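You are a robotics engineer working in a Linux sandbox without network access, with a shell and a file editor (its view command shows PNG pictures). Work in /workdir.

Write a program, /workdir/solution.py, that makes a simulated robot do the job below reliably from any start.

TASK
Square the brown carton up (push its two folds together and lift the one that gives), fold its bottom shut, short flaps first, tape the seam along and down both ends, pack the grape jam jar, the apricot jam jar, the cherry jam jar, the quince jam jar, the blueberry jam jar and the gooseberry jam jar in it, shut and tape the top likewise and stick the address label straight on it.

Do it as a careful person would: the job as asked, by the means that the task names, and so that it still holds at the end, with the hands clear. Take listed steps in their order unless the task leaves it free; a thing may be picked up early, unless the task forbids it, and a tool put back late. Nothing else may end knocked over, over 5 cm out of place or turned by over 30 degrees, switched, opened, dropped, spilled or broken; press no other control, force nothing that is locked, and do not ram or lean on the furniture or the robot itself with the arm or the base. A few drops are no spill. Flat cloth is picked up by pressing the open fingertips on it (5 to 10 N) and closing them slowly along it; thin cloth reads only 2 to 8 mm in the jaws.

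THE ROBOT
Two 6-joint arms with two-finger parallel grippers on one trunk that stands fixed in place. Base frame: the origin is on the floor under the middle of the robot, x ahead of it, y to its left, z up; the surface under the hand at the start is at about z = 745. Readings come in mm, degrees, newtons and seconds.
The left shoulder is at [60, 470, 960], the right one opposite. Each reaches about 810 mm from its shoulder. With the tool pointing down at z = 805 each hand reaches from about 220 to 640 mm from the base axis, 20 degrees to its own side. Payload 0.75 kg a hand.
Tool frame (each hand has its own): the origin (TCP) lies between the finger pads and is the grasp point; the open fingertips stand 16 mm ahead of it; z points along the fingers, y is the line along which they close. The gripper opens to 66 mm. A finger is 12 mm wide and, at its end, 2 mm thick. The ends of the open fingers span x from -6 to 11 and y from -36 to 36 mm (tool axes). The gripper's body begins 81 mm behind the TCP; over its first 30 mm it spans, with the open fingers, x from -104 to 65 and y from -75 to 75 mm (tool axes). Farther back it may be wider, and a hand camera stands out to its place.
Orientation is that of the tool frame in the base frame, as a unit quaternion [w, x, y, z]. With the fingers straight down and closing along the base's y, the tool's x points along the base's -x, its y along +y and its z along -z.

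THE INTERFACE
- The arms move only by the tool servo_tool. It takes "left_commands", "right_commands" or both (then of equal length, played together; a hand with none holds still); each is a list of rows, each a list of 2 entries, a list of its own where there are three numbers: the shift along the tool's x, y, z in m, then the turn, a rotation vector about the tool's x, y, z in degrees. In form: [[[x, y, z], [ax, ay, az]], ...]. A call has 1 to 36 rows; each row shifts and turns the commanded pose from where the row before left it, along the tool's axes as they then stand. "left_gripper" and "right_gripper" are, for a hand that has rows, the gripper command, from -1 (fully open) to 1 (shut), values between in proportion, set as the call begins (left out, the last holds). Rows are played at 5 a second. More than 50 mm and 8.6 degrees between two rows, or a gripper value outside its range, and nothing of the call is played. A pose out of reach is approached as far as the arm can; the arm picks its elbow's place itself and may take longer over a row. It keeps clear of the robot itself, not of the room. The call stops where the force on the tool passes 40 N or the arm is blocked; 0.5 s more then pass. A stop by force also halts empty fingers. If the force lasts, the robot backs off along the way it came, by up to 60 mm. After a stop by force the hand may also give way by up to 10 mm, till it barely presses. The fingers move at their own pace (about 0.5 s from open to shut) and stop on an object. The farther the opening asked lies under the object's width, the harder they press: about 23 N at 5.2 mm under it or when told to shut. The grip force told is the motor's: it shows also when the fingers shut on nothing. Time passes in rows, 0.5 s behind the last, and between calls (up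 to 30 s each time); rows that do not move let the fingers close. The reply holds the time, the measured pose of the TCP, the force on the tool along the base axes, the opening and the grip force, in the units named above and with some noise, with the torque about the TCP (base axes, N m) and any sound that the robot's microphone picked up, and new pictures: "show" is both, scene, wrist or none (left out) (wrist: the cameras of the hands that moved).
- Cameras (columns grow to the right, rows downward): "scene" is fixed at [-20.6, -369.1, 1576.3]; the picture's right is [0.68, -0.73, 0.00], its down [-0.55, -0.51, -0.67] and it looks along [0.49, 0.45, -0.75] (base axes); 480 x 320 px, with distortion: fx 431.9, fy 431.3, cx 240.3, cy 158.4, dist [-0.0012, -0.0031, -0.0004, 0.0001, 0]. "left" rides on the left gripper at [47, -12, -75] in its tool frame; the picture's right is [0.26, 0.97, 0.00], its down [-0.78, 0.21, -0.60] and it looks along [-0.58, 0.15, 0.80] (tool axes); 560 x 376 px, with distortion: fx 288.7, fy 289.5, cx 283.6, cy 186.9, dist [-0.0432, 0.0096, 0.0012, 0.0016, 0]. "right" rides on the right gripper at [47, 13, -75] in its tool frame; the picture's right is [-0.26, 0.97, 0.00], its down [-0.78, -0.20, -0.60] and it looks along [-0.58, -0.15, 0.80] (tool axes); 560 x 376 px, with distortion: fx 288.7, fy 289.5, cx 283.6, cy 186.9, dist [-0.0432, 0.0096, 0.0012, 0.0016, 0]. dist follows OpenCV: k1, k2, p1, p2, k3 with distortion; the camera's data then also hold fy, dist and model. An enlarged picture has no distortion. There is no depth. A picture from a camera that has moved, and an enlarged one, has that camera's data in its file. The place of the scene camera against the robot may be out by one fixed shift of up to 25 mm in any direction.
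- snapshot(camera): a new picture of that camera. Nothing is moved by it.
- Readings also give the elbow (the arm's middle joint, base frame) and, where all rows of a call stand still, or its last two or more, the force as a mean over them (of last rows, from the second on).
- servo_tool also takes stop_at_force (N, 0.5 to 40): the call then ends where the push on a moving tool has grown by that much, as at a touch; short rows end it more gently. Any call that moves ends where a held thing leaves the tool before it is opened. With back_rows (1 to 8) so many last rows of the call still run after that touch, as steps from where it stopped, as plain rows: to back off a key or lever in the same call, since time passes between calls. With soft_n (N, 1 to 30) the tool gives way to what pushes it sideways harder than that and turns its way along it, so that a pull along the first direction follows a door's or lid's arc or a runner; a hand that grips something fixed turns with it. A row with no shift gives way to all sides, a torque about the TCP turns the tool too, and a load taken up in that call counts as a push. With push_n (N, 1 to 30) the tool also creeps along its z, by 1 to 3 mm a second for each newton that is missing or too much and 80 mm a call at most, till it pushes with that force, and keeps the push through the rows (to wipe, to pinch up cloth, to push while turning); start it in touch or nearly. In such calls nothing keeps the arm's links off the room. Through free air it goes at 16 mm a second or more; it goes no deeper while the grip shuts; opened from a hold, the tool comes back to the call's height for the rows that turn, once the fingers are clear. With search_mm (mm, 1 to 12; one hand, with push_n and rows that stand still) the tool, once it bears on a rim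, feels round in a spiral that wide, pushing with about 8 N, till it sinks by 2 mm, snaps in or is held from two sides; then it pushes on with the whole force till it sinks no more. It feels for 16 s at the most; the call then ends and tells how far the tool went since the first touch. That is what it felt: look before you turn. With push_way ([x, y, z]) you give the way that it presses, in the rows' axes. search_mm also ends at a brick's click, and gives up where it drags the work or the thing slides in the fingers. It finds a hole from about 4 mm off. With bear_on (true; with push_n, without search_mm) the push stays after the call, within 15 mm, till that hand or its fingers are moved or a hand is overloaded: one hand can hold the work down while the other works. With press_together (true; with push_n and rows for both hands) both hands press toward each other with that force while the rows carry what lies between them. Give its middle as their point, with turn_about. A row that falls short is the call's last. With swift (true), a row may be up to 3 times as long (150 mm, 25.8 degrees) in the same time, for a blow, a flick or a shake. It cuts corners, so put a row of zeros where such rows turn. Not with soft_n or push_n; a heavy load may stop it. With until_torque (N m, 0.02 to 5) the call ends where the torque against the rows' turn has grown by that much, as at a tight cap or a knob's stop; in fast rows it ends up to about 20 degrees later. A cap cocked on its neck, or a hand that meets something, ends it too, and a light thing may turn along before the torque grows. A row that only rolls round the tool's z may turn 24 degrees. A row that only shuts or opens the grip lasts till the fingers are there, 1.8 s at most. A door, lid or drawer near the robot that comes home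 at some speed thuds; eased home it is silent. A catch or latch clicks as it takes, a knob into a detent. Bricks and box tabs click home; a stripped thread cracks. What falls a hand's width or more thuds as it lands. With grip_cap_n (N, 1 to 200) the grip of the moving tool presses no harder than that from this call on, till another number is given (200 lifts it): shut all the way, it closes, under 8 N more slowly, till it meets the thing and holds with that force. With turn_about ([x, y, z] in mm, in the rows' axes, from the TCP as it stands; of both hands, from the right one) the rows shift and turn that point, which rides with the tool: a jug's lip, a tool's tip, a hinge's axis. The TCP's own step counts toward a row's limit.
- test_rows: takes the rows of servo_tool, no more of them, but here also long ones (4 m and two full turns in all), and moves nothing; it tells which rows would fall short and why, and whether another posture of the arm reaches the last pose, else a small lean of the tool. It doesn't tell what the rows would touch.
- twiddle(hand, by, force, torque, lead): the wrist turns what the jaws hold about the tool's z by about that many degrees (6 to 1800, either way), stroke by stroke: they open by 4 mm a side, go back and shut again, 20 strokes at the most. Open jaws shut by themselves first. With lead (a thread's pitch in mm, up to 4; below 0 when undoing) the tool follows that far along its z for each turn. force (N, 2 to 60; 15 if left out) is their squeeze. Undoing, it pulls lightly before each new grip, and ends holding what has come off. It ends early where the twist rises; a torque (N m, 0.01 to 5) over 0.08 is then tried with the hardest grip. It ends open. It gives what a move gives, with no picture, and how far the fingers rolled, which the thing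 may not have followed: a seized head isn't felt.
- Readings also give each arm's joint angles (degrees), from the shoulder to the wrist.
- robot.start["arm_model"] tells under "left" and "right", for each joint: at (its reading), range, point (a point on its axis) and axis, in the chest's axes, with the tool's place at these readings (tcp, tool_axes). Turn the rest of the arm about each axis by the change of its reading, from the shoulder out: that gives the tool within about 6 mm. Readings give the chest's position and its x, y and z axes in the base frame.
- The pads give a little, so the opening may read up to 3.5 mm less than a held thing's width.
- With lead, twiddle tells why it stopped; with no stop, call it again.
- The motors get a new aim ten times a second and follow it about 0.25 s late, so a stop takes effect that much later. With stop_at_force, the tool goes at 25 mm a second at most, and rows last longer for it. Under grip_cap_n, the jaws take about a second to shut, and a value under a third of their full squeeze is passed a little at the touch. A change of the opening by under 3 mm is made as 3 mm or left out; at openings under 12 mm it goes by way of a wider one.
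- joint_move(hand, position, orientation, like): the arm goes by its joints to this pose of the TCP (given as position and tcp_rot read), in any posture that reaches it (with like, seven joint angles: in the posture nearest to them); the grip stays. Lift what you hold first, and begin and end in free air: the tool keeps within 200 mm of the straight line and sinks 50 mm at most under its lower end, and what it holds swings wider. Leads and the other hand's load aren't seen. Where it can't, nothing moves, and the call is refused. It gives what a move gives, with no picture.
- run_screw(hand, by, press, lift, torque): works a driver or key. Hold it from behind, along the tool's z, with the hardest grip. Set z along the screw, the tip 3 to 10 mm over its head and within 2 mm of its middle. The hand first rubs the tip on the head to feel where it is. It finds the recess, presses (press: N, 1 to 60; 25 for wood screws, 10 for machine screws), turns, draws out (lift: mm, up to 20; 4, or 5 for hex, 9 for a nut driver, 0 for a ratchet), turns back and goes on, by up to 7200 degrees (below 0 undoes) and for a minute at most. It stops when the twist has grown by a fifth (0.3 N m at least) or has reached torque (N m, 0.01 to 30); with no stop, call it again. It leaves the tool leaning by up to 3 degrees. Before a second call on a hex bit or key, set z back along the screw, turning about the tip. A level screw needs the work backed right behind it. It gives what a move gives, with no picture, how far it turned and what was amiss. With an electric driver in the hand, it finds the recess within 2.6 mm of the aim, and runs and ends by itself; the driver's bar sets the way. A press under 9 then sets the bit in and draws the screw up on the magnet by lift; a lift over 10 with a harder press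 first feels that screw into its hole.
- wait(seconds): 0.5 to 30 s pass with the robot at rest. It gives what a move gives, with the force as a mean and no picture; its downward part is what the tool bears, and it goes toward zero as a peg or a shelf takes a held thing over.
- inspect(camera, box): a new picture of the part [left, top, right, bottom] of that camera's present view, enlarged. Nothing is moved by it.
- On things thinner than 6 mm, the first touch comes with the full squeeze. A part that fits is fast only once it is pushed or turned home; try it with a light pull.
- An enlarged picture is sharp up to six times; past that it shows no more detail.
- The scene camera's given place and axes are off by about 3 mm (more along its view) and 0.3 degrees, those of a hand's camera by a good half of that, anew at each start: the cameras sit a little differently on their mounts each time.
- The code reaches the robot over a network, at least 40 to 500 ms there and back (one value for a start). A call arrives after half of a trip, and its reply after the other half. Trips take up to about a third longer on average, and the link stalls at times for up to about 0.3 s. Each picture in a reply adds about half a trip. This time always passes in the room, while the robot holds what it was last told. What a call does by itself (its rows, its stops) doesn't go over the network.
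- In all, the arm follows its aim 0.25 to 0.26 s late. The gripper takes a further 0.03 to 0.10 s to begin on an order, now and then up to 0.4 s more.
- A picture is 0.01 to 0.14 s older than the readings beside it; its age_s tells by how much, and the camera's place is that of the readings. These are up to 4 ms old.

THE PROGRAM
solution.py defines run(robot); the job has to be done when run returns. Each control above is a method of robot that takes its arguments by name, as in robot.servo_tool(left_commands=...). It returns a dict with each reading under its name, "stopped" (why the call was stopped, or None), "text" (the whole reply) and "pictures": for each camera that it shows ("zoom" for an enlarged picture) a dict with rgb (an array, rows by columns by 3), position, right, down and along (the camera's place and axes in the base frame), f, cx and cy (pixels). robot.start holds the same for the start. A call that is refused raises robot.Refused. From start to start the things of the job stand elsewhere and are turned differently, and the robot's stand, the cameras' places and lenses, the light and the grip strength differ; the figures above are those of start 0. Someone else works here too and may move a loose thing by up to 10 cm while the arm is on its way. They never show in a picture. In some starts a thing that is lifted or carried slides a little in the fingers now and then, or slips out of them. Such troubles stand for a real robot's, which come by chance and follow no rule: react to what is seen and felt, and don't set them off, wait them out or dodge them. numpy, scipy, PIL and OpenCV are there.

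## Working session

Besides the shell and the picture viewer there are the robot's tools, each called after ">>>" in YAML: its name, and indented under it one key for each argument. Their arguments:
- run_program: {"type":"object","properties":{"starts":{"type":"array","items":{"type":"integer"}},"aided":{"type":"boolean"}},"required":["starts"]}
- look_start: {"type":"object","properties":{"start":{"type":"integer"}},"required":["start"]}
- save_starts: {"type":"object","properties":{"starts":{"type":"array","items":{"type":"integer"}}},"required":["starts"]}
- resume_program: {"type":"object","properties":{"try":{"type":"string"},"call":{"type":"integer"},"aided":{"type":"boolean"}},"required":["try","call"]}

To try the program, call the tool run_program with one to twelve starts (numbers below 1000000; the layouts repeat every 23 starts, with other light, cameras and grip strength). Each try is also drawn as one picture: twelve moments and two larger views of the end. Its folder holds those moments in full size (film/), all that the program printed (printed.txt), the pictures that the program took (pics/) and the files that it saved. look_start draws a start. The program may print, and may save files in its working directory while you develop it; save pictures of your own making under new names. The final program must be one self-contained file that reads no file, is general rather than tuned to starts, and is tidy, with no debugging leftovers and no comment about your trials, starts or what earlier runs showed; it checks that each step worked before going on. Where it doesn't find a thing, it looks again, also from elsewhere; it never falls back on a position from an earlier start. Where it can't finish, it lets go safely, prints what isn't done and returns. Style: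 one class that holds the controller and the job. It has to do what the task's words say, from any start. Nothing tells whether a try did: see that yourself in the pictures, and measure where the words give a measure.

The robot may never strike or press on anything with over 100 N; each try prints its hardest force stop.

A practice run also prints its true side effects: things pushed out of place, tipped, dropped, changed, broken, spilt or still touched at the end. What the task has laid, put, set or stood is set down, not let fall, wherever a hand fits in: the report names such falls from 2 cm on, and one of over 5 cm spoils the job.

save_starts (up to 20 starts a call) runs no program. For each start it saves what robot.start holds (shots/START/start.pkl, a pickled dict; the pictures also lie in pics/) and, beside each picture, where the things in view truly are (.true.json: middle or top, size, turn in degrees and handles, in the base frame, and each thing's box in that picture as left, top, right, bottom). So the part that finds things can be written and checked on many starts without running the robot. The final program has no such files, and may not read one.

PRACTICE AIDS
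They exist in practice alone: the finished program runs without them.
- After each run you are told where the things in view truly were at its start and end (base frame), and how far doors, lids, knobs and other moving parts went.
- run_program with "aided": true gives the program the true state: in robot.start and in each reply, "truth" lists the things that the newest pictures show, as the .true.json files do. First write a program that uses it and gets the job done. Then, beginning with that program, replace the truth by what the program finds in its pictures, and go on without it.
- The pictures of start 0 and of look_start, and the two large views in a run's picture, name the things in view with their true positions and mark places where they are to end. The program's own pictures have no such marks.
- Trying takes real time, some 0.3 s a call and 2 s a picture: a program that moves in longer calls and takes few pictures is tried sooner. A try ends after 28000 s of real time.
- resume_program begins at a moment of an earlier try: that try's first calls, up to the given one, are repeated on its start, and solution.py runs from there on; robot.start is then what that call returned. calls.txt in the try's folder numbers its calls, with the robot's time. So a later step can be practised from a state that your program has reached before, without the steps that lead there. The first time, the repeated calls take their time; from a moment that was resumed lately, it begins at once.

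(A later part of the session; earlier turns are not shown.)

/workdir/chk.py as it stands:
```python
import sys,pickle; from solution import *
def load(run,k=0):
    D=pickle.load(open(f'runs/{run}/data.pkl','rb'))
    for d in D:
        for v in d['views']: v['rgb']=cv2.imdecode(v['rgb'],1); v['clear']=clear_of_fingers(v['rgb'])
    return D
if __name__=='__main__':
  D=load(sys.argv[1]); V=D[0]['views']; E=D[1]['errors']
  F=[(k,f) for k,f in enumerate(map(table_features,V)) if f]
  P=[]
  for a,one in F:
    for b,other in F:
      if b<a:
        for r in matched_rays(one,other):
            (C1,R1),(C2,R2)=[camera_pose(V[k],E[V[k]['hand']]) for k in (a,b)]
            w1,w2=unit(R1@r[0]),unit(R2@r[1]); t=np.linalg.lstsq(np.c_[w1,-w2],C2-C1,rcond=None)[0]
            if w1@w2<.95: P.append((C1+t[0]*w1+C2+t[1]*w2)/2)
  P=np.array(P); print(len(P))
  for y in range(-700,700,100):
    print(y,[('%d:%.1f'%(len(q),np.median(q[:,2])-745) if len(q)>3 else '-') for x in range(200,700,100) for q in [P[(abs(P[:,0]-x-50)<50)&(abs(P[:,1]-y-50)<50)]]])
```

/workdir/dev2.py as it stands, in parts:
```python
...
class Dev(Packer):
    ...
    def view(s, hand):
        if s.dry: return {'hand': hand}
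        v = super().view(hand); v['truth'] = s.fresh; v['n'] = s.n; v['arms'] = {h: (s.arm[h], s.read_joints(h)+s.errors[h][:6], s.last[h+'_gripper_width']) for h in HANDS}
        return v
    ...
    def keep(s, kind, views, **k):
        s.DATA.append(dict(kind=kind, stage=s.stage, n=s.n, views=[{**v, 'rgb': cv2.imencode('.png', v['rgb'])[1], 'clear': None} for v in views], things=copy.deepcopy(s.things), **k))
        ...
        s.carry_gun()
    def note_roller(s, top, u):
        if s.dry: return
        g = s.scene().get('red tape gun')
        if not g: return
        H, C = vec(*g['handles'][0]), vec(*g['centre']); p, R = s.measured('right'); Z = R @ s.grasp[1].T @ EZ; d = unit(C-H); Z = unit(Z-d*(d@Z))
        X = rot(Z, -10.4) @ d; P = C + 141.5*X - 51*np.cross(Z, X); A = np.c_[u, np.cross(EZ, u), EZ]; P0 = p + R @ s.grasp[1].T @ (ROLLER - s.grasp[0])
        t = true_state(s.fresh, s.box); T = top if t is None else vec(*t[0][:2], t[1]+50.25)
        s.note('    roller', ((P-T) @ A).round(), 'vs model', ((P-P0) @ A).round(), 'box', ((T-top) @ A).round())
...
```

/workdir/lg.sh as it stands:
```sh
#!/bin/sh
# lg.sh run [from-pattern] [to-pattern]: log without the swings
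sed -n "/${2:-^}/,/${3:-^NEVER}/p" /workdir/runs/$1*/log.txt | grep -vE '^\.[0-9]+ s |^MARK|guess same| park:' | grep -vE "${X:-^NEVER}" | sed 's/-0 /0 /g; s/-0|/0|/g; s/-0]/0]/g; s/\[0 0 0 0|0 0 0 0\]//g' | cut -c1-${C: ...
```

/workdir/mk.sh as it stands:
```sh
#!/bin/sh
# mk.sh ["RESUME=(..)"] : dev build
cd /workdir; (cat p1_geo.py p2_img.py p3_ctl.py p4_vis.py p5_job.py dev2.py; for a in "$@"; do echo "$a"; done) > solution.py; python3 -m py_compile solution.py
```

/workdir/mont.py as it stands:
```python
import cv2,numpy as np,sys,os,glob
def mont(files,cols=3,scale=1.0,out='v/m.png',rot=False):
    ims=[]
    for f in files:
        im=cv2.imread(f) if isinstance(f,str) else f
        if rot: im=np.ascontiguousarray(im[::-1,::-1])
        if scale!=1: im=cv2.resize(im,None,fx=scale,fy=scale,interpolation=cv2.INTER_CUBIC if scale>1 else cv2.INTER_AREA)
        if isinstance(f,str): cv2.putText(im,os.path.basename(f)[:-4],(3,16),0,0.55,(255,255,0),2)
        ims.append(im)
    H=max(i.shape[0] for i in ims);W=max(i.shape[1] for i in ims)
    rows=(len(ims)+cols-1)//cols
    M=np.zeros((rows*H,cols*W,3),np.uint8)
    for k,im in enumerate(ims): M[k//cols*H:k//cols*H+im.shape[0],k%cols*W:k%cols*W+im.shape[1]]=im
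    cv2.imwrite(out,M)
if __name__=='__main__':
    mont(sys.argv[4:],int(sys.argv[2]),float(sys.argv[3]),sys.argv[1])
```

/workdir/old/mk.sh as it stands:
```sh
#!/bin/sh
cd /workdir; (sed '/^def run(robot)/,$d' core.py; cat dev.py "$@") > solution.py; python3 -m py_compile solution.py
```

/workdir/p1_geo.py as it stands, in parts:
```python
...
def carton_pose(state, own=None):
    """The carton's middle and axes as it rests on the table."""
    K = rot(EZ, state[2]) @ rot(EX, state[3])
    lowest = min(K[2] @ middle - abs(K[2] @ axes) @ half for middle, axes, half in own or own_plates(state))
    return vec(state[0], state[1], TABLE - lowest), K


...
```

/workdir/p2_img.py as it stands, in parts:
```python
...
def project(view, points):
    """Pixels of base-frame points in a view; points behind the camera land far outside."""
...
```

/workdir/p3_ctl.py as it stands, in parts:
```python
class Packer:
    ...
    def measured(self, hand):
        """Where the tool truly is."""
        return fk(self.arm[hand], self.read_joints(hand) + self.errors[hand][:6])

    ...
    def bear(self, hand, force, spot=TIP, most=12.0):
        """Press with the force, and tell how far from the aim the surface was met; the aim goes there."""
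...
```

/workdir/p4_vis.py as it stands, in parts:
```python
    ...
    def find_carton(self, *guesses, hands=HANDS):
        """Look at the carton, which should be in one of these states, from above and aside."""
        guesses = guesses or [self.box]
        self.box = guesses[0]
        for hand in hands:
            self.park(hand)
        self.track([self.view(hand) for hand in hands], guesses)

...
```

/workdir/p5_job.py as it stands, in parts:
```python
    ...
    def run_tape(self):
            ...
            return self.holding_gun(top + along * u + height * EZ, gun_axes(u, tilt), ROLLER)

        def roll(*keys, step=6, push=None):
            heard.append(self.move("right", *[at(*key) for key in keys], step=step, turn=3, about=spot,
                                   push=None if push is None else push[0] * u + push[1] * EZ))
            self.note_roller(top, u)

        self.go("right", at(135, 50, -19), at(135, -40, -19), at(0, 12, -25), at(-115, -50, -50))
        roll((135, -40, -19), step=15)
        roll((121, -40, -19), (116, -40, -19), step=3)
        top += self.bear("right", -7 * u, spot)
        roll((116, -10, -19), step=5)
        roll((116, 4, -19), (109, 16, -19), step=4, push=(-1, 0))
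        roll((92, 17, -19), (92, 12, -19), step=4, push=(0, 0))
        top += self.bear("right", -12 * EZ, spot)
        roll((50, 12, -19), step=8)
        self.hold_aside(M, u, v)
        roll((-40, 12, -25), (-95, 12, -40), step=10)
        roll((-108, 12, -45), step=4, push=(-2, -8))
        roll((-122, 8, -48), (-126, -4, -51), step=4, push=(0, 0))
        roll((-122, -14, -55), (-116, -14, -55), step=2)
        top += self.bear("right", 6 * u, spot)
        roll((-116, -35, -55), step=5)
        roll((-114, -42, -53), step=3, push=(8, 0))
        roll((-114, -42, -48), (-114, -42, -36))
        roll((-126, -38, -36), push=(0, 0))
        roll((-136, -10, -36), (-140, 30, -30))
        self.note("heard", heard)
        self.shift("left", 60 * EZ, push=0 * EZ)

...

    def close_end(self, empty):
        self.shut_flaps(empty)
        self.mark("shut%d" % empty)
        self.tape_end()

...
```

```bash
cd /workdir && X='^\.' ./lg.sh 110 '^' droop; ./lg.sh 110 droop
```

```text
== 4 placing it
TURN left [335.    0.  -36.5] [35, 2, 0, 0, 0, 1] 49
  state 319 9 y-36.1 r-3 k89.7 [0 0 -4 -1|0 1 0 -1] z123 p0
  BOX 315 5 y-35.9 r0 k89.5 [0 0 -3 -1|0 1 0 -1]  guess 335 0 y-36.5 r0 k99.0 [0 0 -3 -1|0 1 0 -1]
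TURN left [335.    0.  -36.5] [35, 2, 0, 0, 0, 1] 38
  state 332 -4 y-36.4 r-4 k89.0 [0 0 -4 -1|0 1 0 -1] z124 p-0
  BOX 331 -7 y-36.3 r0 k89.0 [0 0 -3 -1|0 1 0 -1]  guess 335 0 y-36.5 r0 k89.5 [0 0 -3 -1|0 1 0 -1]
== 5 shutting and taping its bottom
START ('right', 0, 0, 1) 3
  state 331 -8 y-36.2 r0 k89.5 [0 46 -3 -1|0 1 0 -1] z119 p0
START ('right', 0, 10, -1) 2
  state 333 -7 y-34.0 r0 k88.7 [0 22 -3 46|0 1 0 -1] z119 p-0
  BOX 333 -7 y-33.9 r0 k88.3 [0 22 -3 22|0 1 0 -1]  guess 330 -8 y-35.7 r0 k89.1 [0 22 -3 24|0 1 0 -1]
  BOX 319 3 y-34.1 r0 k87.4 [0 56 -3 52|0 1 0 -1]  guess 333 -7 y-33.9 r0 k88.3 [0 55 -3 55|0 1 0 -1]
  state 318 3 y-34.3 r0 k87.3 [0 93 -3 83|0 1 0 -1] z119 p0
  state 318 4 y-35.0 r0 k87.2 [0 93 40 83|0 1 0 -1] z119 p0
  state 317 4 y-35.0 r0 k87.3 [0 89 60 86|0 1 0 0] z119 p0
  state 323 8 y-34.4 r0 k88.1 [50 89 60 88|0 1 0 0] z119 p-0
  state 324 6 y-34.7 r0 k89.4 [90 90 61 90|0 1 0 -1] z119 p0
  state 325 6 y-34.8 r0 k90.2 [90 90 34 90|0 1 0 -1] z119 p-0
  state 325 6 y-35.4 r0 k91.0 [90 90 90 90|0 1 0 -1] z119 p0
  BOX 325 5 y-35.5 r0 k91.0 [90 90 90 90|0 1 0 -1]  guess 318 3 y-34.1 r0 k87.4 [90 90 90 90|0 1 0 -1]
  droop 2.4 [48.5 -2.4 -6.8] [93.5 18.3 -3.9]
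    roller [133.  11. -30.] vs model [-3.  9.  8.] box [-0. -0.  0.]
    roller [115.   7. -31.] vs model [-4.  7.  8.] box [-0. -0.  0.]
    roller [115.  10.  -1.] vs model [1. 8. 9.] box [-0. -0.  0.]
    roller [105.  10.  24.] vs model [-0.  8.  8.] box [-0. -0.  0.]
    roller [89. 10. 21.] vs model [-3.  9.  8.] box [-0. -0.  0.]
    roller [52.  8. 12.] vs model [-1.  6.  9.] box [-0. -1.  9.]
    roller [-97.   4.  11.] vs model [-5.  2.  6.] box [-0. -2.  9.]
    roller [-127.   -3.   -4.] vs model [-7.  1.  5.] box [-0. -2.  9.]
    roller [-131.    3.   -7.] vs model [-6.  1.  4.] box [-0. -2.  9.]
    roller [-124.    1.  -22.] vs model [-8.  0.  3.] box [-0. -2.  9.]
    roller [-116.    3.  -46.] vs model [-10.   1.   0.] box [-8. -2.  9.]
    roller [-116.    3.  -52.] vs model [-15.  -0.  -2.] box [-8. -2.  9.]
    roller [-120.    2.  -51.] vs model [-20.  -1.  -0.] box [-8. -2.  9.]
    roller [-134.    5.  -46.] vs model [-14.   2.   1.] box [-8. -2.  9.]
    roller [-146.    6.   23.] vs model [-15.   4.   3.] box [-8. -2.  9.]
heard ['', '', 'rip', '', '', 'rip', 'rip, rip, rip', '', '', '', 'rip', '', 'snap', '', '']
== 6 laying it on its side
righting ('left', -15, 30, 1) 11
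TIP (380, 5, -60) 11
  state 323 5 y-35.1 r0 k91.0 [90 90 90 90|0 1 0 -1] z119 p0
  state 322 7 y-35.4 r0 k91.0 [90 90 90 90|0 1 0 -1] z119 p0
  state 317 0 y-35.4 r-12 k91.0 [90 90 90 90|0 1 0 -1] z132 p1
  state 371 5 y-59.8 r-22 k91.0 [90 90 90 90|0 1 0 -1] z157 p-0
  state 381 11 y-58.4 r-87 k91.0 [90 90 90 90|1 1 0 0] z79 p-1
  state 380 12 y-58.9 r90 k89.1 [90 1 1 0|0 90 90 90] z74 p-0
  state 380 12 y-58.9 r90 k89.1 [90 1 1 0|0 90 90 90] z74 p-0
  BOX 380 12 y-58.9 r90 k89.1 [0 1 1 0|90 90 90 90]  guess 380 5 y-60.0 r90 k89.0 [0 0 0 0|90 90 90 90]
== 7 turning it over
righting ('left', -15, 30, 1) 12
  state 336 5 y-35.9 r1 k89.1 [1 1 -9 0|90 90 90 90] z52 p-0
  BOX 337 6 y-35.8 r0 k89.0 [1 1 -9 0|90 90 90 90]  guess 335 5 y-36.0 r0 k89.1 [0 1 1 0|90 90 90 90]
== 8 placing it for packing
== 9 spreading its flaps
  PLAN left spread_flaps -3 [3, -30, 1]
  BOX 334 5 y-34.9 r0 k88.9 [1 -25 -9 -26|90 90 90 90]  guess 337 6 y-35.8 r0 k89.1 [0 -27 0 -27|90 90 90 90]
== 10 packing the grape jam jar
  droop 2.4 [48.5 -2.4 -6.8] [93.5 18.3 -3.9]
.277 p run_tape:1329 |r [414 -50 1061] e[0.9 -0.1 1.6] F[5 6 -2] w22
    roller [133.  11. -30.] vs model [-3.  9.  8.] box [-0. -0.  0.]
.279 p run_tape:1330 |r [400 -41 1061] e[2 -1.5 0.7] F[0 -1 -4] w22
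    roller [115.   7. -31.] vs model [-4.  7.  8.] box [-0. -0.  0.]
.281 p bear:701 |r [398 -38 1061] e[-0.1 0.8 0.9] F[3 -6 -6] w22 HEARD rip
.282 p run_tape:1332 |r [395 -36 1090] e[-3.1 3 -0.2] F[4 -6 -6] w22 HEARD rip
    roller [115.  10.  -1.] vs model [1. 8. 9.] box [-0. -0.  0.]
.284 p run_tape:1333 |r [390 -32 1116] e[-2.7 3.2 -0.1] F[1 1 -5] w22
    roller [105.  10.  24.] vs model [-0.  8.  8.] box [-0. -0.  0.]
.286 p run_tape:1334 |r [379 -25 1112] e[0 0.1 0.5] F[0 0 -5] w22
    roller [89. 10. 21.] vs model [-3.  9.  8.] box [-0. -0.  0.]
.288 p bear:701 |r [378 -26 1104] e[-0.8 -1.2 -8.7] F[0 0 1] w22
.289 p bear:706 |r [379 -24 1103] e[0.3 0.9 -0.6] F[1 1 2] w22 HEARD rip
.290 p run_tape:1336 |r [346 -2 1103] e[2 -1 -0.4] F[2 4 6] w22 HEARD rip
    roller [52.  8. 12.] vs model [-1.  6.  9.] box [-0. -1.  9.]
.292 p hold_aside:1357 |l [308 84 991] e[-0.2 0.8 0.2] F[0 -1 -2] w66
.295 p hold_aside:1360 |l [347 65 931] e[-0.8 1.6 0.6] F[-1 2 0] w66
.296 p hold_aside:1361 |l [348 65 929] e[0.3 1.6 -0.6] F[-4 4 14] w66
.297 p run_tape:1338 |r [177 120 1082] e[2.9 -1 1.4] F[3 -12 -1] w22 HEARD rip, rip, rip
    roller [-97.   4.  11.] vs model [-5.  2.  6.] box [-0. -2.  9.]
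.299 p run_tape:1339 |r [142 139 1061] e[-10 2.2 -10.2] F[-2 5 -2] w22
    roller [-127.   -3.   -4.] vs model [-7.  1.  5.] box [-0. -2.  9.]
.301 p run_tape:1340 |r [126 155 1045] e[1.1 -0.8 1.8] F[3 -10 -6] w22
    roller [-131.    3.   -7.] vs model [-6.  1.  4.] box [-0. -2.  9.]
.303 p run_tape:1341 |r [125 156 1022] e[-0.1 -0.1 -1.8] F[-1 2 -6] w22
    roller [-124.    1.  -22.] vs model [-8.  0.  3.] box [-0. -2.  9.]
.305 p bear:701 |r [133 153 1024] e[8.4 -2.9 0.1] F[1 -10 -7] w22 HEARD rip
.306 p bear:706 |r [134 151 1024] e[2.1 -0.4 0 ] F[-5 11 -3] w22 HEARD rip
.307 p run_tape:1343 |r [134 151 1000] e[2.8 -0.5 -3.1] F[-7 16 -3] w22 HEARD rip
    roller [-116.    3.  -46.] vs model [-10.   1.   0.] box [-8. -2.  9.]
.309 p run_tape:1344 |r [143 146 1001] e[5.5 -1.5 0.5] F[-2 -4 -6] w22
    roller [-116.    3.  -52.] vs model [-15.  -0.  -2.] box [-8. -2.  9.]
.311 p run_tape:1345 |r [179 120 1031] e[4.7 -0.8 -1.1] F[-7 12 -3] w23 HEARD snap
    roller [-120.    2.  -51.] vs model [-20.  -1.  -0.] box [-8. -2.  9.]
.313 p run_tape:1346 |r [163 129 1036] e[-1.4 1.3 -0.2] F[-1 11 -2] w22
    roller [-134.    5.  -46.] vs model [-14.   2.   1.] box [-8. -2.  9.]
.315 p run_tape:1347 |r [169 126 1111] e[0.9 0.6 -1.7] F[1 -3 -7] w22
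    roller [-146.    6.   23.] vs model [-15.   4.   3.] box [-8. -2.  9.]
heard ['', '', 'rip', '', '', 'rip', 'rip, rip, rip', '', '', '', 'rip', '', 'snap', '', '']
.317 p run_tape:1349 |l [346 66 989] e[-2 2 -0.9] F[-3 2 -2] w66
.320 p put_gun:1302 |r [316 -434 787] e[0.6 -1.2 -0.5] F[0 -2 -7] w22
.321 p put_gun:1303 |r [319 -433 770] e[3 -0.3 2.6] F[-2 0 -3] w22
.322 p put_gun:1305 |r [319 -432 769] e[2.9 0.9 2.2] F[2 -2 -2] w22
.323 p put_gun:1306 |r [317 -433 769] e[1.7 0.7 1.4] F[0 -1 0] w56
.324 p put_gun:1307 |r [279 -428 833] e[-1.1 0.5 -2.1] F[-1 3 -2] w56
== 6 laying it on its side
righting ('left', -15, 30, 1) 11
TIP (380, 5, -60) 11
.336 p tip_over:1421 |l [207 -2 925] e[-0.4 -0.9 1.5] F[0 -2 0] w66 |r [360 -101 927] e[0 -0.4 1.1] F[2 2 0] w66
  state 323 5 y-35.1 r0 k91.0 [90 90 90 90|0 1 0 -1] z119 p0
.338 p tip_over:1421 |l [216 -4 925] e[1.4 1.5 1.7] F[-4 5 0] w66 |r [351 -95 925] e[-2.5 1.2 -0.8] F[6 -2 -1] w66
  state 322 7 y-35.4 r0 k91.0 [90 90 90 90|0 1 0 -1] z119 p0
.340 p tip_over:1421 |l [215 -4 948] e[0.8 1.7 -1.2] F[-5 -2 0] w66 |r [350 -95 950] e[-3.4 1.1 -1.2] F[2 -5 -3] w66
  state 317 0 y-35.4 r-12 k91.0 [90 90 90 90|0 1 0 -1] z132 p1
.342 p tip_over:1421 |l [286 46 980] e[0.8 0.4 -0.4] F[-2 1 -2] w66 |r [370 -93 981] e[-3.3 1.9 -2.7] F[6 0 -1] w66
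  state 371 5 y-59.8 r-22 k91.0 [90 90 90 90|0 1 0 -1] z157 p-0
.344 p tip_over:1421 |l [360 90 904] e[-0.5 0 0.5] F[-3 5 -2] w66 |r [447 -49 906] e[-2.3 2.1 1.2] F[9 1 0] w66
  state 381 11 y-58.4 r-87 k91.0 [90 90 90 90|1 1 0 0] z79 p-1
.346 p tip_over:1421 |l [359 93 904] e[0.1 -0.4 0.1] F[0 0 -2] w66 |r [452 -56 906] e[1.1 -1.1 1.5] F[2 2 0] w66
  state 380 12 y-58.9 r90 k89.1 [90 1 1 0|0 90 90 90] z74 p-0
.348 p tip_over:1421 |l [347 104 952] e[0.5 -0.5 0.4] F[2 -2 -2] w66 |r [455 -70 953] e[0.5 0.8 -1.3] F[10 8 1] w66
  state 380 12 y-58.9 r90 k89.1 [90 1 1 0|0 90 90 90] z74 p-0
  BOX 380 12 y-58.9 r90 k89.1 [0 1 1 0|90 90 90 90]  guess 380 5 y-60.0 r90 k89.0 [0 0 0 0|90 90 90 90]
== 7 turning it over
righting ('left', -15, 30, 1) 12
.360 p carry:1077 |l [316 -25 898] e[1.1 2.2 -0.6] F[0 3 -1] w66
.361 p carry:1078 |l [315 -27 902] e[0.7 0.1 3.5] F[0 2 1] w3
.362 p carry:1080 |l [371 53 890] e[0.4 -0.7 -0.9] F[0 -2 -2] w2
.363 p carry:1081 |l [378 64 878] e[-0.5 -0.9 1 ] F[1 -3 -1] w2
  state 336 5 y-35.9 r1 k89.1 [1 1 -9 0|90 90 90 90] z52 p-0
.365 p carry:1083 |l [378 64 878] e[0 -0.7 1.1] F[2 -1 -1] w30
.366 p carry:1084 |l [368 85 953] e[0.1 -0.9 -0.5] F[2 -3 -1] w30
  BOX 337 6 y-35.8 r0 k89.0 [1 1 -9 0|90 90 90 90]  guess 335 5 y-36.0 r0 k89.1 [0 1 1 0|90 90 90 90]
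== 8 placing it for packing
== 9 spreading its flaps
  PLAN left spread_flaps -3 [3, -30, 1]
.378 p spread_flaps:1447 |l [256 70 885] e[-0.9 1 0.7] F[-2 3 -1] w44 |r [418 -56 885] e[-0.1 -0.9 -0.1] F[0 0 -1] w44
.379 p spread_flaps:1448 |l [256 70 885] e[-1 0.4 1.3] F[-2 1 1] w2 |r [416 -54 885] e[-2.3 1 0.1] F[-3 -2 0] w2
.380 p spread_flaps:1449 |l [227 92 865] e[-1 0.8 -0.1] F[0 -1 5] w2 |r [448 -76 866] e[-0.5 0.7 0.3] F[2 0 0] w2
.381 p spread_flaps:1450 |l [238 82 879] e[-1.3 -0.3 0.4] F[-1 2 0] w2 |r [436 -68 879] e[-1 0.4 0.3] F[2 2 0] w2
.382 p spread_flaps:1451 |l [238 82 879] e[-1.3 -0.8 1.2] F[-1 -1 2] w30 |r [436 -69 879] e[-0.9 0 0.1] F[4 2 -1] w30
.383 p spread_flaps:1452 |l [236 120 919] e[-1.4 0.9 -0.9] F[-3 0 0] w30 |r [448 -95 925] e[-1.2 1.1 0.4] F[4 3 -1] w30
  BOX 334 5 y-34.9 r0 k88.9 [1 -25 -9 -26|90 90 90 90]  guess 337 6 y-35.8 r0 k89.1 [0 -27 0 -27|90 90 90 90]
== 10 packing the grape jam jar
```

```bash
cd /workdir && python3 - <<'E'
from chk import *
from mont import mont
D=load('110_start4')
print([(k,d['kind'],d.get('by'),d['n']) for k,d in enumerate(D)][-16:])
def zoom(v,P,r=120):
    c=project(v,P); im=v['rgb'][:,:,::-1]; x,y=c.round().astype(int); im=cv2.copyMakeBorder(im,r,r,r,r,0)[y:y+2*r,x:x+2*r]
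    return cv2.resize(im,None,fx=2,fy=2,interpolation=cv2.INTER_CUBIC)[::-1,::-1].copy()
ims=[]
for d in D:
    if d['kind']=='carton' and d['by']=='find_carton' and 324<d['n']<357:
        for v in d['views']: ims.append(zoom(v,carton_pose(d['true'])[0]))
ims.append([d for d in D if d['kind']=='grasp'][0]['views'][0]['rgb'][:,:480,::-1])
mont(ims,3)
E
```

```text
[(6, 'carton', 'confirm', 194), (7, 'carton', 'find_carton', 206), (8, 'carton', 'confirm', 212), (9, 'carton', 'find_carton', 223), (10, 'carton', 'confirm', 228), (11, 'carton', 'find_carton', 264), (12, 'gun', None, 266), (13, 'gun_near', None, 269), (14, 'grasp', None, 274), (15, 'carton', 'find_carton', 330), (16, 'carton', 'confirm', 335), (17, 'carton', 'find_carton', 354), (18, 'carton', 'confirm', 359), (19, 'carton', 'find_carton', 371), (20, 'carton', 'confirm', 377), (21, 'carton', 'find_carton', 391)]
```

View /workdir/v/m.png

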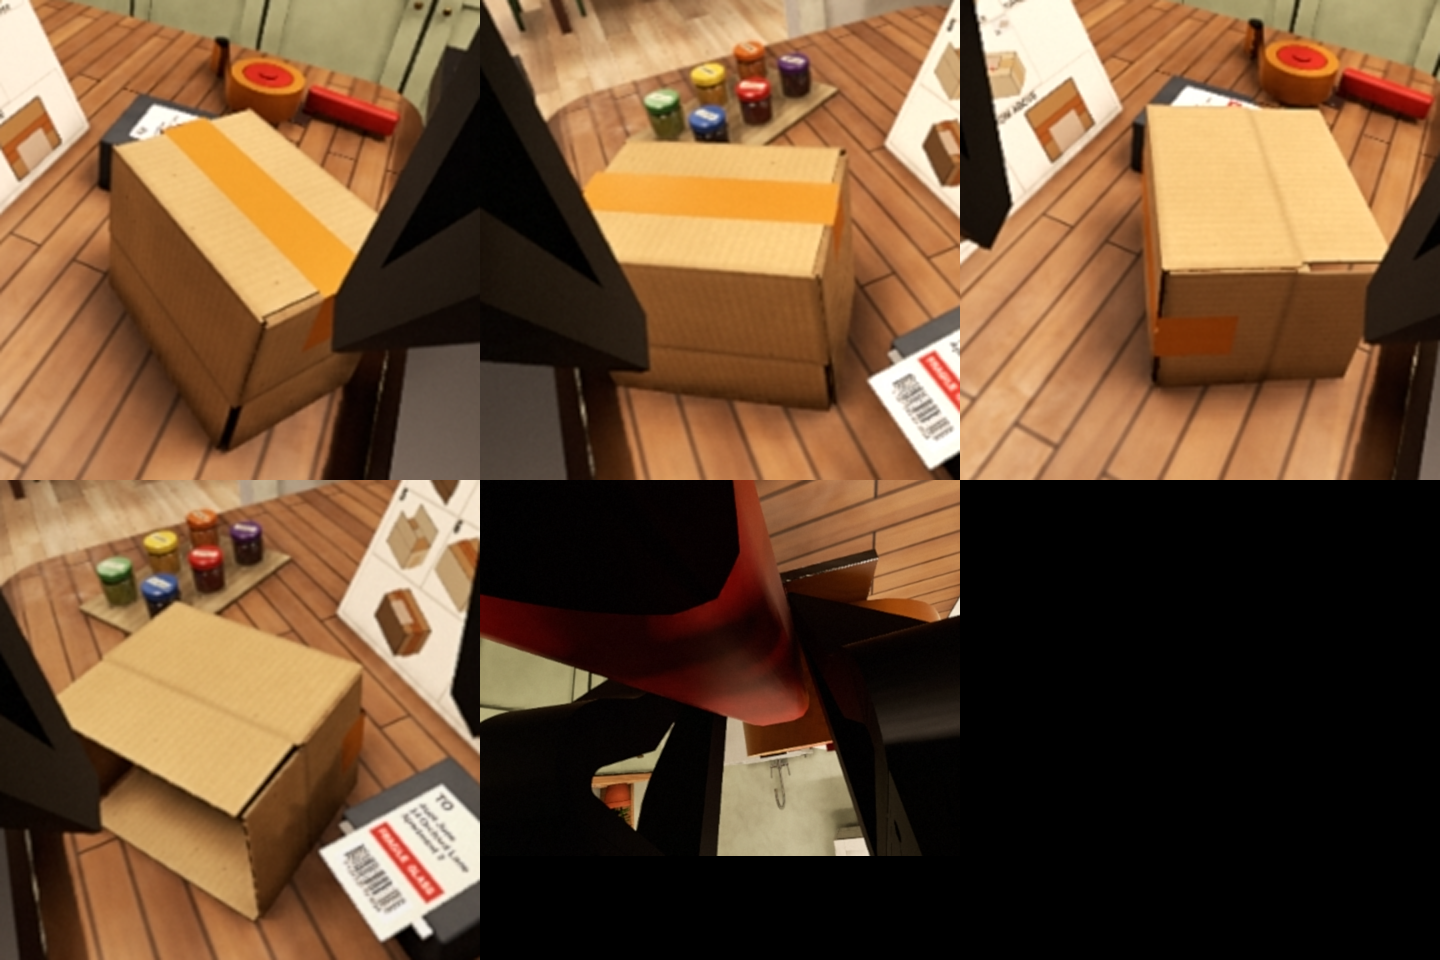

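```bash
cd /workdir && grep MARK runs/110_start4/log.txt; python3 - <<'E'
s=open('p5_job.py').read()
s=s.replace('''        roll((135, -40, -19), step=15)
''','''        self.note_gun()
        roll((135, -40, -19), step=15)
        self.note_gun()
''')
open('p5_job.py','w').write(s)
s=open('dev2.py').read()
s=s.replace("    def note_roller(s","""    def note_gun(s):
        if s.dry: return
        v = s.view('left'); s.keep('held', [v], true=s.fresh.get('red tape gun'), grasp=s.grasp, pose=s.measured('right'), box=s.box)
    def note_roller(s""")
open('dev2.py','w').write(s)
E
./mk.sh "RESUME=('110_start4',10)"
```

```text
MARK 4 call 142 t286 cpu1
MARK 5 call 174 t346 cpu2
MARK shut1 call 264 t533 cpu5
MARK 6 call 330 t668 cpu6
MARK 7 call 354 t707 cpu7
MARK 8 call 371 t739 cpu8
MARK 9 call 371 t739 cpu8
MARK 10 call 391 t780 cpu9
```

>>> resume_program:
  try: "110_start4"
  call: 391
  aided: true

```text
start 4: the program ran to its end; ended at 1060 s after 137 calls; force stops 0; side effects: jam carton right top is still touched; picture: runs/111_start4/film.png
truly, at the start (base frame, mm): grape jam jar middle [544.0, 383.0, 783.0], turned 126.0 degrees; brown carton inside top [317.0, -5.0, 818.0], turned 0.0 degrees; apricot jam jar middle [503.0, 463.0, 783.0], turned 104.0 degrees; cherry jam jar middle [467.0, 342.0, 783.0], turned 138.0 degrees; quince jam jar middle [425.0, 422.0, 783.0], turned 113.0 degrees; blueberry jam jar middle [389.0, 301.0, 783.0], turned 118.0 degrees; gooseberry jam jar middle [347.0, 381.0, 783.0], turned 130.0 degrees; address label middle [443.0, -176.0, 820.0], turned -87.0 degrees; brown carton left wall middle [286.0, 37.0, 753.0], turned to 2.0 degrees (shut 90.0, open 0.0); brown carton left bottom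 flap middle [287.0, -43.0, 753.0], turned to 0.0 degrees (shut 90.0, open 0.0); brown carton left top flap middle [286.0, 116.0, 753.0], turned to 0.0 degrees (shut 90.0, open 0.0); brown carton front bottom flap middle [317.0, -47.0, 747.0], turned to 0.0 degrees (shut 90.0, open 0.0); brown carton front top flap middle [316.0, 121.0, 747.0], turned to 0.0 degrees (shut 90.0, open 0.0); brown carton back wall middle [456.0, 38.0, 756.0], turned to 178.0 degrees (shut 90.0, open 0.0); brown carton back bottom flap middle [457.0, -46.0, 756.0], turned to 0.0 degrees (shut 90.0, open 0.0); brown carton back top flap middle [456.0, 121.0, 756.0], turned to 0.0 degrees (shut 90.0, open 0.0)
truly, at the end (base frame, mm): brown carton middle [375.0, 63.0, 795.0], turned -34.0 degrees; cherry jam jar middle [403.0, -2.0, 781.0], turned 137.0 degrees; quince jam jar middle [297.0, 68.0, 781.0], turned 113.0 degrees; gooseberry jam jar middle [351.0, 33.0, 777.0], turned 130.0 degrees; address label middle [443.0, -176.0, 820.0], turned -87.0 degrees; brown carton right top flap middle [421.0, -55.0, 874.0], turned to -8.5 degrees (shut 90.0, open 0.0); brown carton right wall middle [416.0, -52.0, 795.0], turned to 92.5 degrees (shut 90.0, open 0.0); brown carton front top flap middle [378.0, 67.0, 878.0], turned to -8.2 degrees (shut 90.0, open 0.0); brown carton back top flap middle [290.0, -52.0, 879.0], turned to 1.2 degrees (shut 90.0, open 0.0); brown carton right bottom flap middle [388.0, -31.0, 750.0], turned to 89.7 degrees (shut 90.0, open 0.0); brown carton left top flap middle [236.0, 72.0, 871.0], turned to -25.5 degrees (shut 90.0, open 0.0); brown carton back wall middle [289.0, -52.0, 795.0], turned to 87.5 degrees (shut 90.0, open 0.0); brown carton front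 bottom flap middle [355.0, 33.0, 747.0], turned to 90.0 degrees (shut 90.0, open 0.0); label feeder middle [469.0, -175.0, 782.0], turned -87.0 degrees; brown carton left wall middle [248.0, 63.0, 795.0], turned to 92.5 degrees (shut 90.0, open 0.0); brown carton left bottom flap middle [277.0, 41.0, 750.0], turned to 89.7 degrees (shut 90.0, open 0.0)
truly, parts that move: brown carton left wall turns from 90 (shut) to 0 (open) degrees: 2 at the start, 2 to 98.4 on the way, 92.5 at the end; brown carton left bottom flap turns from 90 (shut) to 0 (open) degrees: 0 at the start, -1.3 to 90 on the way, 89.7 at the end; brown carton left top flap turns from 90 (shut) to 0 (open) degrees: 0 at the start, -53.5 to 0 on the way, -25.5 at the end; brown carton front bottom flap turns from 90 (shut) to 0 (open) degrees: 0 at the start, 0 to 90.3 on the way, 90 at the end; brown carton front top flap turns from 90 (shut) to 0 (open) degrees: 0 at the start, -23.6 to 1.5 on the way, -8.2 at the end; brown carton back wall turns from 90 (shut) to 0 (open) degrees: 178 at the start, 81.6 to 178 on the way, 87.5 at the end; brown carton back bottom flap turns from 90 (shut) to 0 (open) degrees: 0 at the start, -4.5 to 90.3 on the way, 90.1 at the end; brown carton back top flap turns from 90 (shut) to 0 (open) degrees: 0 at the start, 0 to 1.2 on the way, 1.2 at the end
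EXC shutting and taping its top the right hand fell short
```

```bash
cd /workdir && X='^\.' ./lg.sh 111; grep -E "STOP|TEXT|HEARD" runs/111*/log.txt | grep -v rip | cut -c1-250
```

```text
== 10 packing the grape jam jar
  jars gra[65, -30, 36]t0
== 11 packing the apricot jam jar
  jars gra[64, -31, 36]t0 apr[-64, -30, 36]t0
== 12 packing the cherry jam jar
  jars gra[66, -31, 36]t0 apr[-63, -30, 36]t0 che[63, 34, 36]t0
== 13 packing the quince jam jar
  jars gra[65, -30, 36]t0 che[62, 34, 36]t0 qui[-65, 32, 36]t0
== 14 packing the blueberry jam jar
  jars gra[66, -31, 36]t0 apr[-63, -31, 36]t0 che[62, 34, 36]t0 qui[-65, 32, 36]t0 blu[1, -29, 32]t0
== 15 packing the gooseberry jam jar
  jars gra[66, -30, 36]t0 che[62, 34, 36]t0 qui[-65, 32, 36]t0 goo[0, 34, 32]t0
== 16 shutting and taping its top
START ('right', -15, -10, 1) 4
EXC close_end:1366/shut_flaps:1228/crease_short_flaps:1170/start_short_flap:1158/move:666/play:660/check:628 RuntimeError('the right hand fell short')
.528 p start_short_flap:1158 |r [430 -43 880] e[18.8 -14.6 7.4] F[5 2 -2] w2 TEXT 1146.9] right hand out of reach, approached as far as the arm can: row 7 (row 7: the arm would meet the other arm; short by 4.0 mm and 4.0 degrees) right joints allow a
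```

```bash
cd /workdir && grep MARK runs/111_start4/log.txt | tail -1; python3 - <<'E'
s=open('p5_job.py').read()
s=s.replace('''    def close_end(self, empty):
''','''    def close_end(self, empty):
        self.find_carton()
''')
open('p5_job.py','w').write(s)
E
./mk.sh "RESUME=('111_start4',16)"
```

```text
MARK 16 call 521 t1048 cpu4
```

>>> resume_program:
  try: "111_start4"
  call: 521
  aided: true

```text
start 4: the program ran to its end; ended at 1455 s after 208 calls; force stops 1, the hardest at 43 N; side effects: none; picture: runs/112_start4/film.png
truly, at the start (base frame, mm): grape jam jar middle [544.0, 383.0, 783.0], turned 126.0 degrees; brown carton inside top [317.0, -5.0, 818.0], turned 0.0 degrees; apricot jam jar middle [503.0, 463.0, 783.0], turned 104.0 degrees; cherry jam jar middle [467.0, 342.0, 783.0], turned 138.0 degrees; quince jam jar middle [425.0, 422.0, 783.0], turned 113.0 degrees; blueberry jam jar middle [389.0, 301.0, 783.0], turned 118.0 degrees; gooseberry jam jar middle [347.0, 381.0, 783.0], turned 130.0 degrees; address label middle [443.0, -176.0, 820.0], turned -87.0 degrees; brown carton left wall middle [286.0, 37.0, 753.0], turned to 2.0 degrees (shut 90.0, open 0.0); brown carton left bottom flap middle [287.0, -43.0, 753.0], turned to 0.0 degrees (shut 90.0, open 0.0); brown carton left top flap middle [286.0, 116.0, 753.0], turned to 0.0 degrees (shut 90.0, open 0.0); brown carton front bottom flap middle [317.0, -47.0, 747.0], turned to 0.0 degrees (shut 90.0, open 0.0); brown carton front top flap middle [316.0, 121.0, 747.0], turned to 0.0 degrees (shut 90.0, open 0.0); brown carton back wall middle [456.0, 38.0, 756.0], turned to 178.0 degrees (shut 90.0, open 0.0); brown carton back bottom flap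 middle [457.0, -46.0, 756.0], turned to 0.0 degrees (shut 90.0, open 0.0); brown carton back top flap middle [456.0, 121.0, 756.0], turned to 0.0 degrees (shut 90.0, open 0.0)
truly, at the end (base frame, mm): brown carton middle [372.0, 64.0, 795.0], turned -34.0 degrees; apricot jam jar middle [532.0, 450.0, 783.0], turned 101.0 degrees; address label middle [305.0, -12.0, 845.0], turned -123.0 degrees; brown carton left top flap middle [275.0, 42.0, 839.0], turned to 89.8 degrees (shut 90.0, open 0.0); red tape gun middle [375.0, -424.0, 774.0], turned -11.0 degrees; brown carton back top flap middle [309.0, -23.0, 843.0], turned to 90.1 degrees (shut 90.0, open 0.0); brown carton front top flap middle [352.0, 35.0, 843.0], turned to 90.1 degrees (shut 90.0, open 0.0); brown carton right top flap middle [386.0, -30.0, 839.0], turned to 89.8 degrees (shut 90.0, open 0.0); label feeder middle [469.0, -175.0, 782.0], turned -87.0 degrees; brown carton back wall middle [289.0, -53.0, 795.0], turned to 88.8 degrees (shut 90.0, open 0.0); brown carton left wall middle [246.0, 63.0, 795.0], turned to 91.2 degrees (shut 90.0, open 0.0); jam jar board middle [446.0, 382.0, 750.0], turned 118.0 degrees; brown carton right wall middle [415.0, -51.0, 795.0], turned to 91.2 degrees (shut 90.0, open 0.0)
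truly, parts that move: brown carton left wall turns from 90 (shut) to 0 (open) degrees: 2 at the start, 2 to 92.5 on the way, 91.2 at the end; brown carton left bottom flap turns from 90 (shut) to 0 (open) degrees: 0 at the start, 0 to 89.8 on the way, 89.7 at the end; brown carton left top flap turns from 90 (shut) to 0 (open) degrees: 0 at the start, -25.6 to 90 on the way, 89.8 at the end; brown carton front bottom flap turns from 90 (shut) to 0 (open) degrees: 0 at the start, 0 to 90.1 on the way, 90 at the end; brown carton front top flap turns from 90 (shut) to 0 (open) degrees: 0 at the start, -8.2 to 90.3 on the way, 90.1 at the end; brown carton back wall turns from 90 (shut) to 0 (open) degrees: 178 at the start, 87.5 to 178 on the way, 88.8 at the end; brown carton back bottom flap turns from 90 (shut) to 0 (open) degrees: 0 at the start, 0 to 90.1 on the way, 90 at the end; brown carton back top flap turns from 90 (shut) to 0 (open) degrees: 0 at the start, 0 to 90.3 on the way, 90.1 at the end
```

```bash
cd /workdir && X='^\.' ./lg.sh 112; grep -E "STOP|TEXT|HEARD" runs/112*/log.txt | grep -v rip | cut -c1-250
```

```text
== 16 shutting and taping its top
START ('right', -15, -10, 1) 4
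  state 332 6 y-33.9 r0 k87.5 [1 46 -8 -26|90 90 90 90] z50 p0
  BOX 331 6 y-33.9 r0 k87.5 [1 19 -8 -26|90 90 90 90]  guess 332 7 y-33.9 r0 k87.5 [1 24 -8 -26|90 90 90 90]
START ('right', 0, 10, -1) 1
  state 331 6 y-33.4 r0 k87.4 [1 19 -8 47|90 90 90 90] z50 p-0
  BOX 331 6 y-33.8 r0 k87.5 [1 19 -8 20|90 90 90 90]  guess 331 6 y-33.9 r0 k87.6 [1 19 -8 24|90 90 90 90]
  BOX 331 6 y-33.8 r0 k87.5 [1 48 -8 47|90 90 90 90]  guess 331 6 y-33.8 r0 k87.5 [1 55 -8 55|90 90 90 90]
  state 331 6 y-33.8 r0 k87.5 [1 91 -8 83|90 90 90 90] z50 p0
  state 331 6 y-33.8 r0 k87.5 [1 91 38 83|90 90 90 90] z50 p0
  state 331 6 y-33.8 r0 k87.5 [1 89 51 85|90 90 90 90] z50 p-0
  state 332 5 y-33.8 r0 k88.7 [56 88 51 88|90 90 90 90] z50 p-0
  state 332 5 y-33.8 r0 k88.7 [90 90 51 90|90 90 90 90] z50 p0
  state 332 5 y-33.8 r0 k88.7 [90 90 28 90|90 90 90 90] z50 p0
  state 332 5 y-33.9 r0 k88.8 [90 90 90 90|90 90 90 90] z50 p0
  droop 2.9 [47.4 -2.3 -7. ] [93.7 17.8 -4.8]
    roller [133.   6. -35.] vs model [-3.  6.  3.] box [ 0. -0. -1.]
    roller [118.   6. -35.] vs model [-0.  5.  3.] box [ 0. -0. -1.]
    roller [115.   5.  -9.] vs model [2. 6. 3.] box [ 0. -0. -1.]
    roller [107.   8.  19.] vs model [2. 8. 3.] box [ 0. -0. -1.]
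    roller [90.  7. 17.] vs model [-0.  7.  3.] box [ 0. -0. -1.]
    roller [54.  5. 12.] vs model [0. 6. 3.] box [ 0. -0.  3.]
    roller [-93.   1.  12.] vs model [-1.  0.  3.] box [ 0. -0.  3.]
    roller [-122.   -7.   -2.] vs model [-3.  0.  1.] box [ 0. -0.  3.]
    roller [-128.    0.  -10.] vs model [-1.  2. -2.] box [ 0. -0.  3.]
    roller [-116.   -1.  -21.] vs model [ 1.  0. -2.] box [ 0. -0.  3.]
    roller [-117.   -4.  -50.] vs model [-11.  -4. -12.] box [-8. -0.  3.]
    roller [-116.   -8.  -64.] vs model [-21. -11. -19.] box [-8. -0.  3.]
    roller [-123.   -7.  -51.] vs model [-28. -11. -13.] box [-8. -0.  3.]
    roller [-143.   -4.  -50.] vs model [-22.  -5. -11.] box [-8. -0.  3.]
    roller [-155.   -3.   16.] vs model [-23.  -4.  -9.] box [-8. -0.  3.]
heard ['', '', 'rip', '', '', 'rip', 'rip, rip, rip, rip', '', '', '', 'rip', 'snap, rip', 'snap', '', '']
== 17 sticking the label on
LABEL (30, 1) 11
  label [194. -90.  94.] yaw 36 tilt 42 [853.0, 924.0]
  label [-14. -29.  50.] yaw 1 tilt 0 [845.0, 846.0]
DONE
.667 p run_tape:1347 |r [187 115 975] e[9 -2.2 5.7] F[-6 9 -2] w24 HEARD snap
```

```bash
cd /workdir && python3 - <<'E'
from chk import *
from mont import mont
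D=load('112_start4')
ims=[]
for d in D:
    if d['kind'] in ('held','label','label_near'): ims+= [v['rgb'][::-1,::-1,::-1].copy() for v in d['views']]
ims+=[v['rgb'][::-1,::-1,::-1].copy() for v in [d for d in D if d['kind']=='label_held'][-1]['views']]
mont(ims,3,0.85)
E
```

```text
(no output)
```

View /workdir/v/m.png

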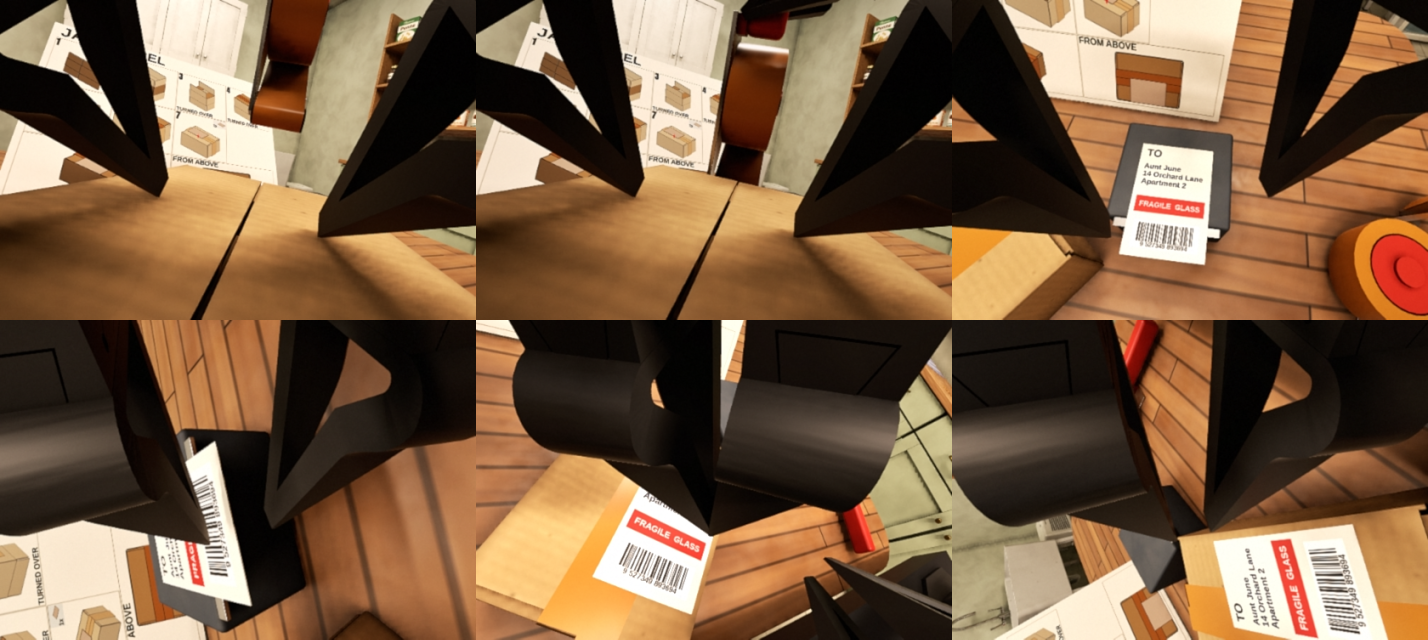

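```bash
cd /workdir && python3 - <<'E'
s=open('p5_job.py').read()
s=s.replace('''        top += self.bear("right", 6 * u, spot)
        roll((-116, -35, -55), step=5)
        roll((-114, -42, -53), step=3, push=(8, 0))
        roll((-114, -42, -48), (-114, -42, -36))
''','''        top += self.bear("right", 6 * u, spot, 6)
        roll((-116, -40, -55), step=4)
        roll((-115, -42, -48), (-114, -42, -36))
''')
s=s.replace('''        roll((135, -40, -19), step=15)
        self.note_gun()
''','''        roll((135, -40, -19), step=15)
''')
open('p5_job.py','w').write(s)
E
./mk.sh; timeout 560 python3 dry.py | cut -c1-200
```

```text
0 FAIL packing the cherry jam jar: RuntimeError("the left hand can't reach its place") pack:1475/go:816 calls 252 11s
1 FAIL packing the cherry jam jar: RuntimeError("the left hand can't reach its place") pack:1475/go:816 calls 241 8s
2 FAIL packing the cherry jam jar: RuntimeError("the left hand can't reach its place") pack:1475/go:816 calls 240 15s
3 FAIL packing the cherry jam jar: RuntimeError("the left hand can't reach its place") pack:1475/go:816 calls 231 7s
4 ok calls 417 11s
5 FAIL opening the carton: RuntimeError('the hands have no room round the flat carton') open_up:1028/lay_out:966/slide:1011/way_to_slide:1007 calls 24 32s
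6 FAIL opening the carton: RuntimeError('the hands have no room round the flat carton') open_up:1028/lay_out:966/slide:1011/way_to_slide:1007 calls 24 15s
7 FAIL opening the carton: RuntimeError('the hands have no room round the flat carton') open_up:1028/lay_out:966/slide:1011/way_to_slide:1007 calls 24 1s
8 FAIL packing the cherry jam jar: RuntimeError("the left hand can't reach its place") pack:1475/go:816 calls 241 23s
9 FAIL opening the carton: RuntimeError('the hands have no room round the flat carton') open_up:1028/lay_out:966/slide:1011/way_to_slide:1007 calls 24 17s
10 ok calls 417 10s
11 FAIL packing the cherry jam jar: RuntimeError("the left hand can't reach its place") pack:1475/go:816 calls 231 7s
12 FAIL packing the cherry jam jar: RuntimeError("the left hand can't reach its place") pack:1475/go:816 calls 241 11s
13 FAIL packing the cherry jam jar: RuntimeError("the left hand can't reach its place") pack:1475/go:816 calls 243 8s
14 FAIL packing the cherry jam jar: RuntimeError("the left hand can't reach its place") pack:1475/go:816 calls 252 12s
15 FAIL packing the cherry jam jar: RuntimeError("the left hand can't reach its place") pack:1475/go:816 calls 242 25s
16 FAIL packing the cherry jam jar: RuntimeError("the left hand can't reach its place") pack:1475/go:816 calls 241 9s
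17 FAIL packing the cherry jam jar: RuntimeError("the left hand can't reach its place") pack:1475/go:816 calls 241 10s
18 FAIL packing the cherry jam jar: RuntimeError("the left hand can't reach its place") pack:1475/go:816 calls 241 10s
19 FAIL opening the carton: RuntimeError('the hands have no room round the flat carton') open_up:1028/lay_out:966/slide:1011/way_to_slide:1007 calls 24 18s
20 FAIL packing the cherry jam jar: RuntimeError("the left hand can't reach its place") pack:1475/go:816 calls 242 9s
21 FAIL opening the carton: RuntimeError('the hands have no room round the flat carton') open_up:1028/lay_out:966/slide:1011/way_to_slide:1007 calls 24 12s
22 FAIL packing the cherry jam jar: RuntimeError("the left hand can't reach its place") pack:1475/go:816 calls 243 19s
```

```bash
cd /workdir && ./mk.sh "UNTIL=1"
```

```text
(no output)
```

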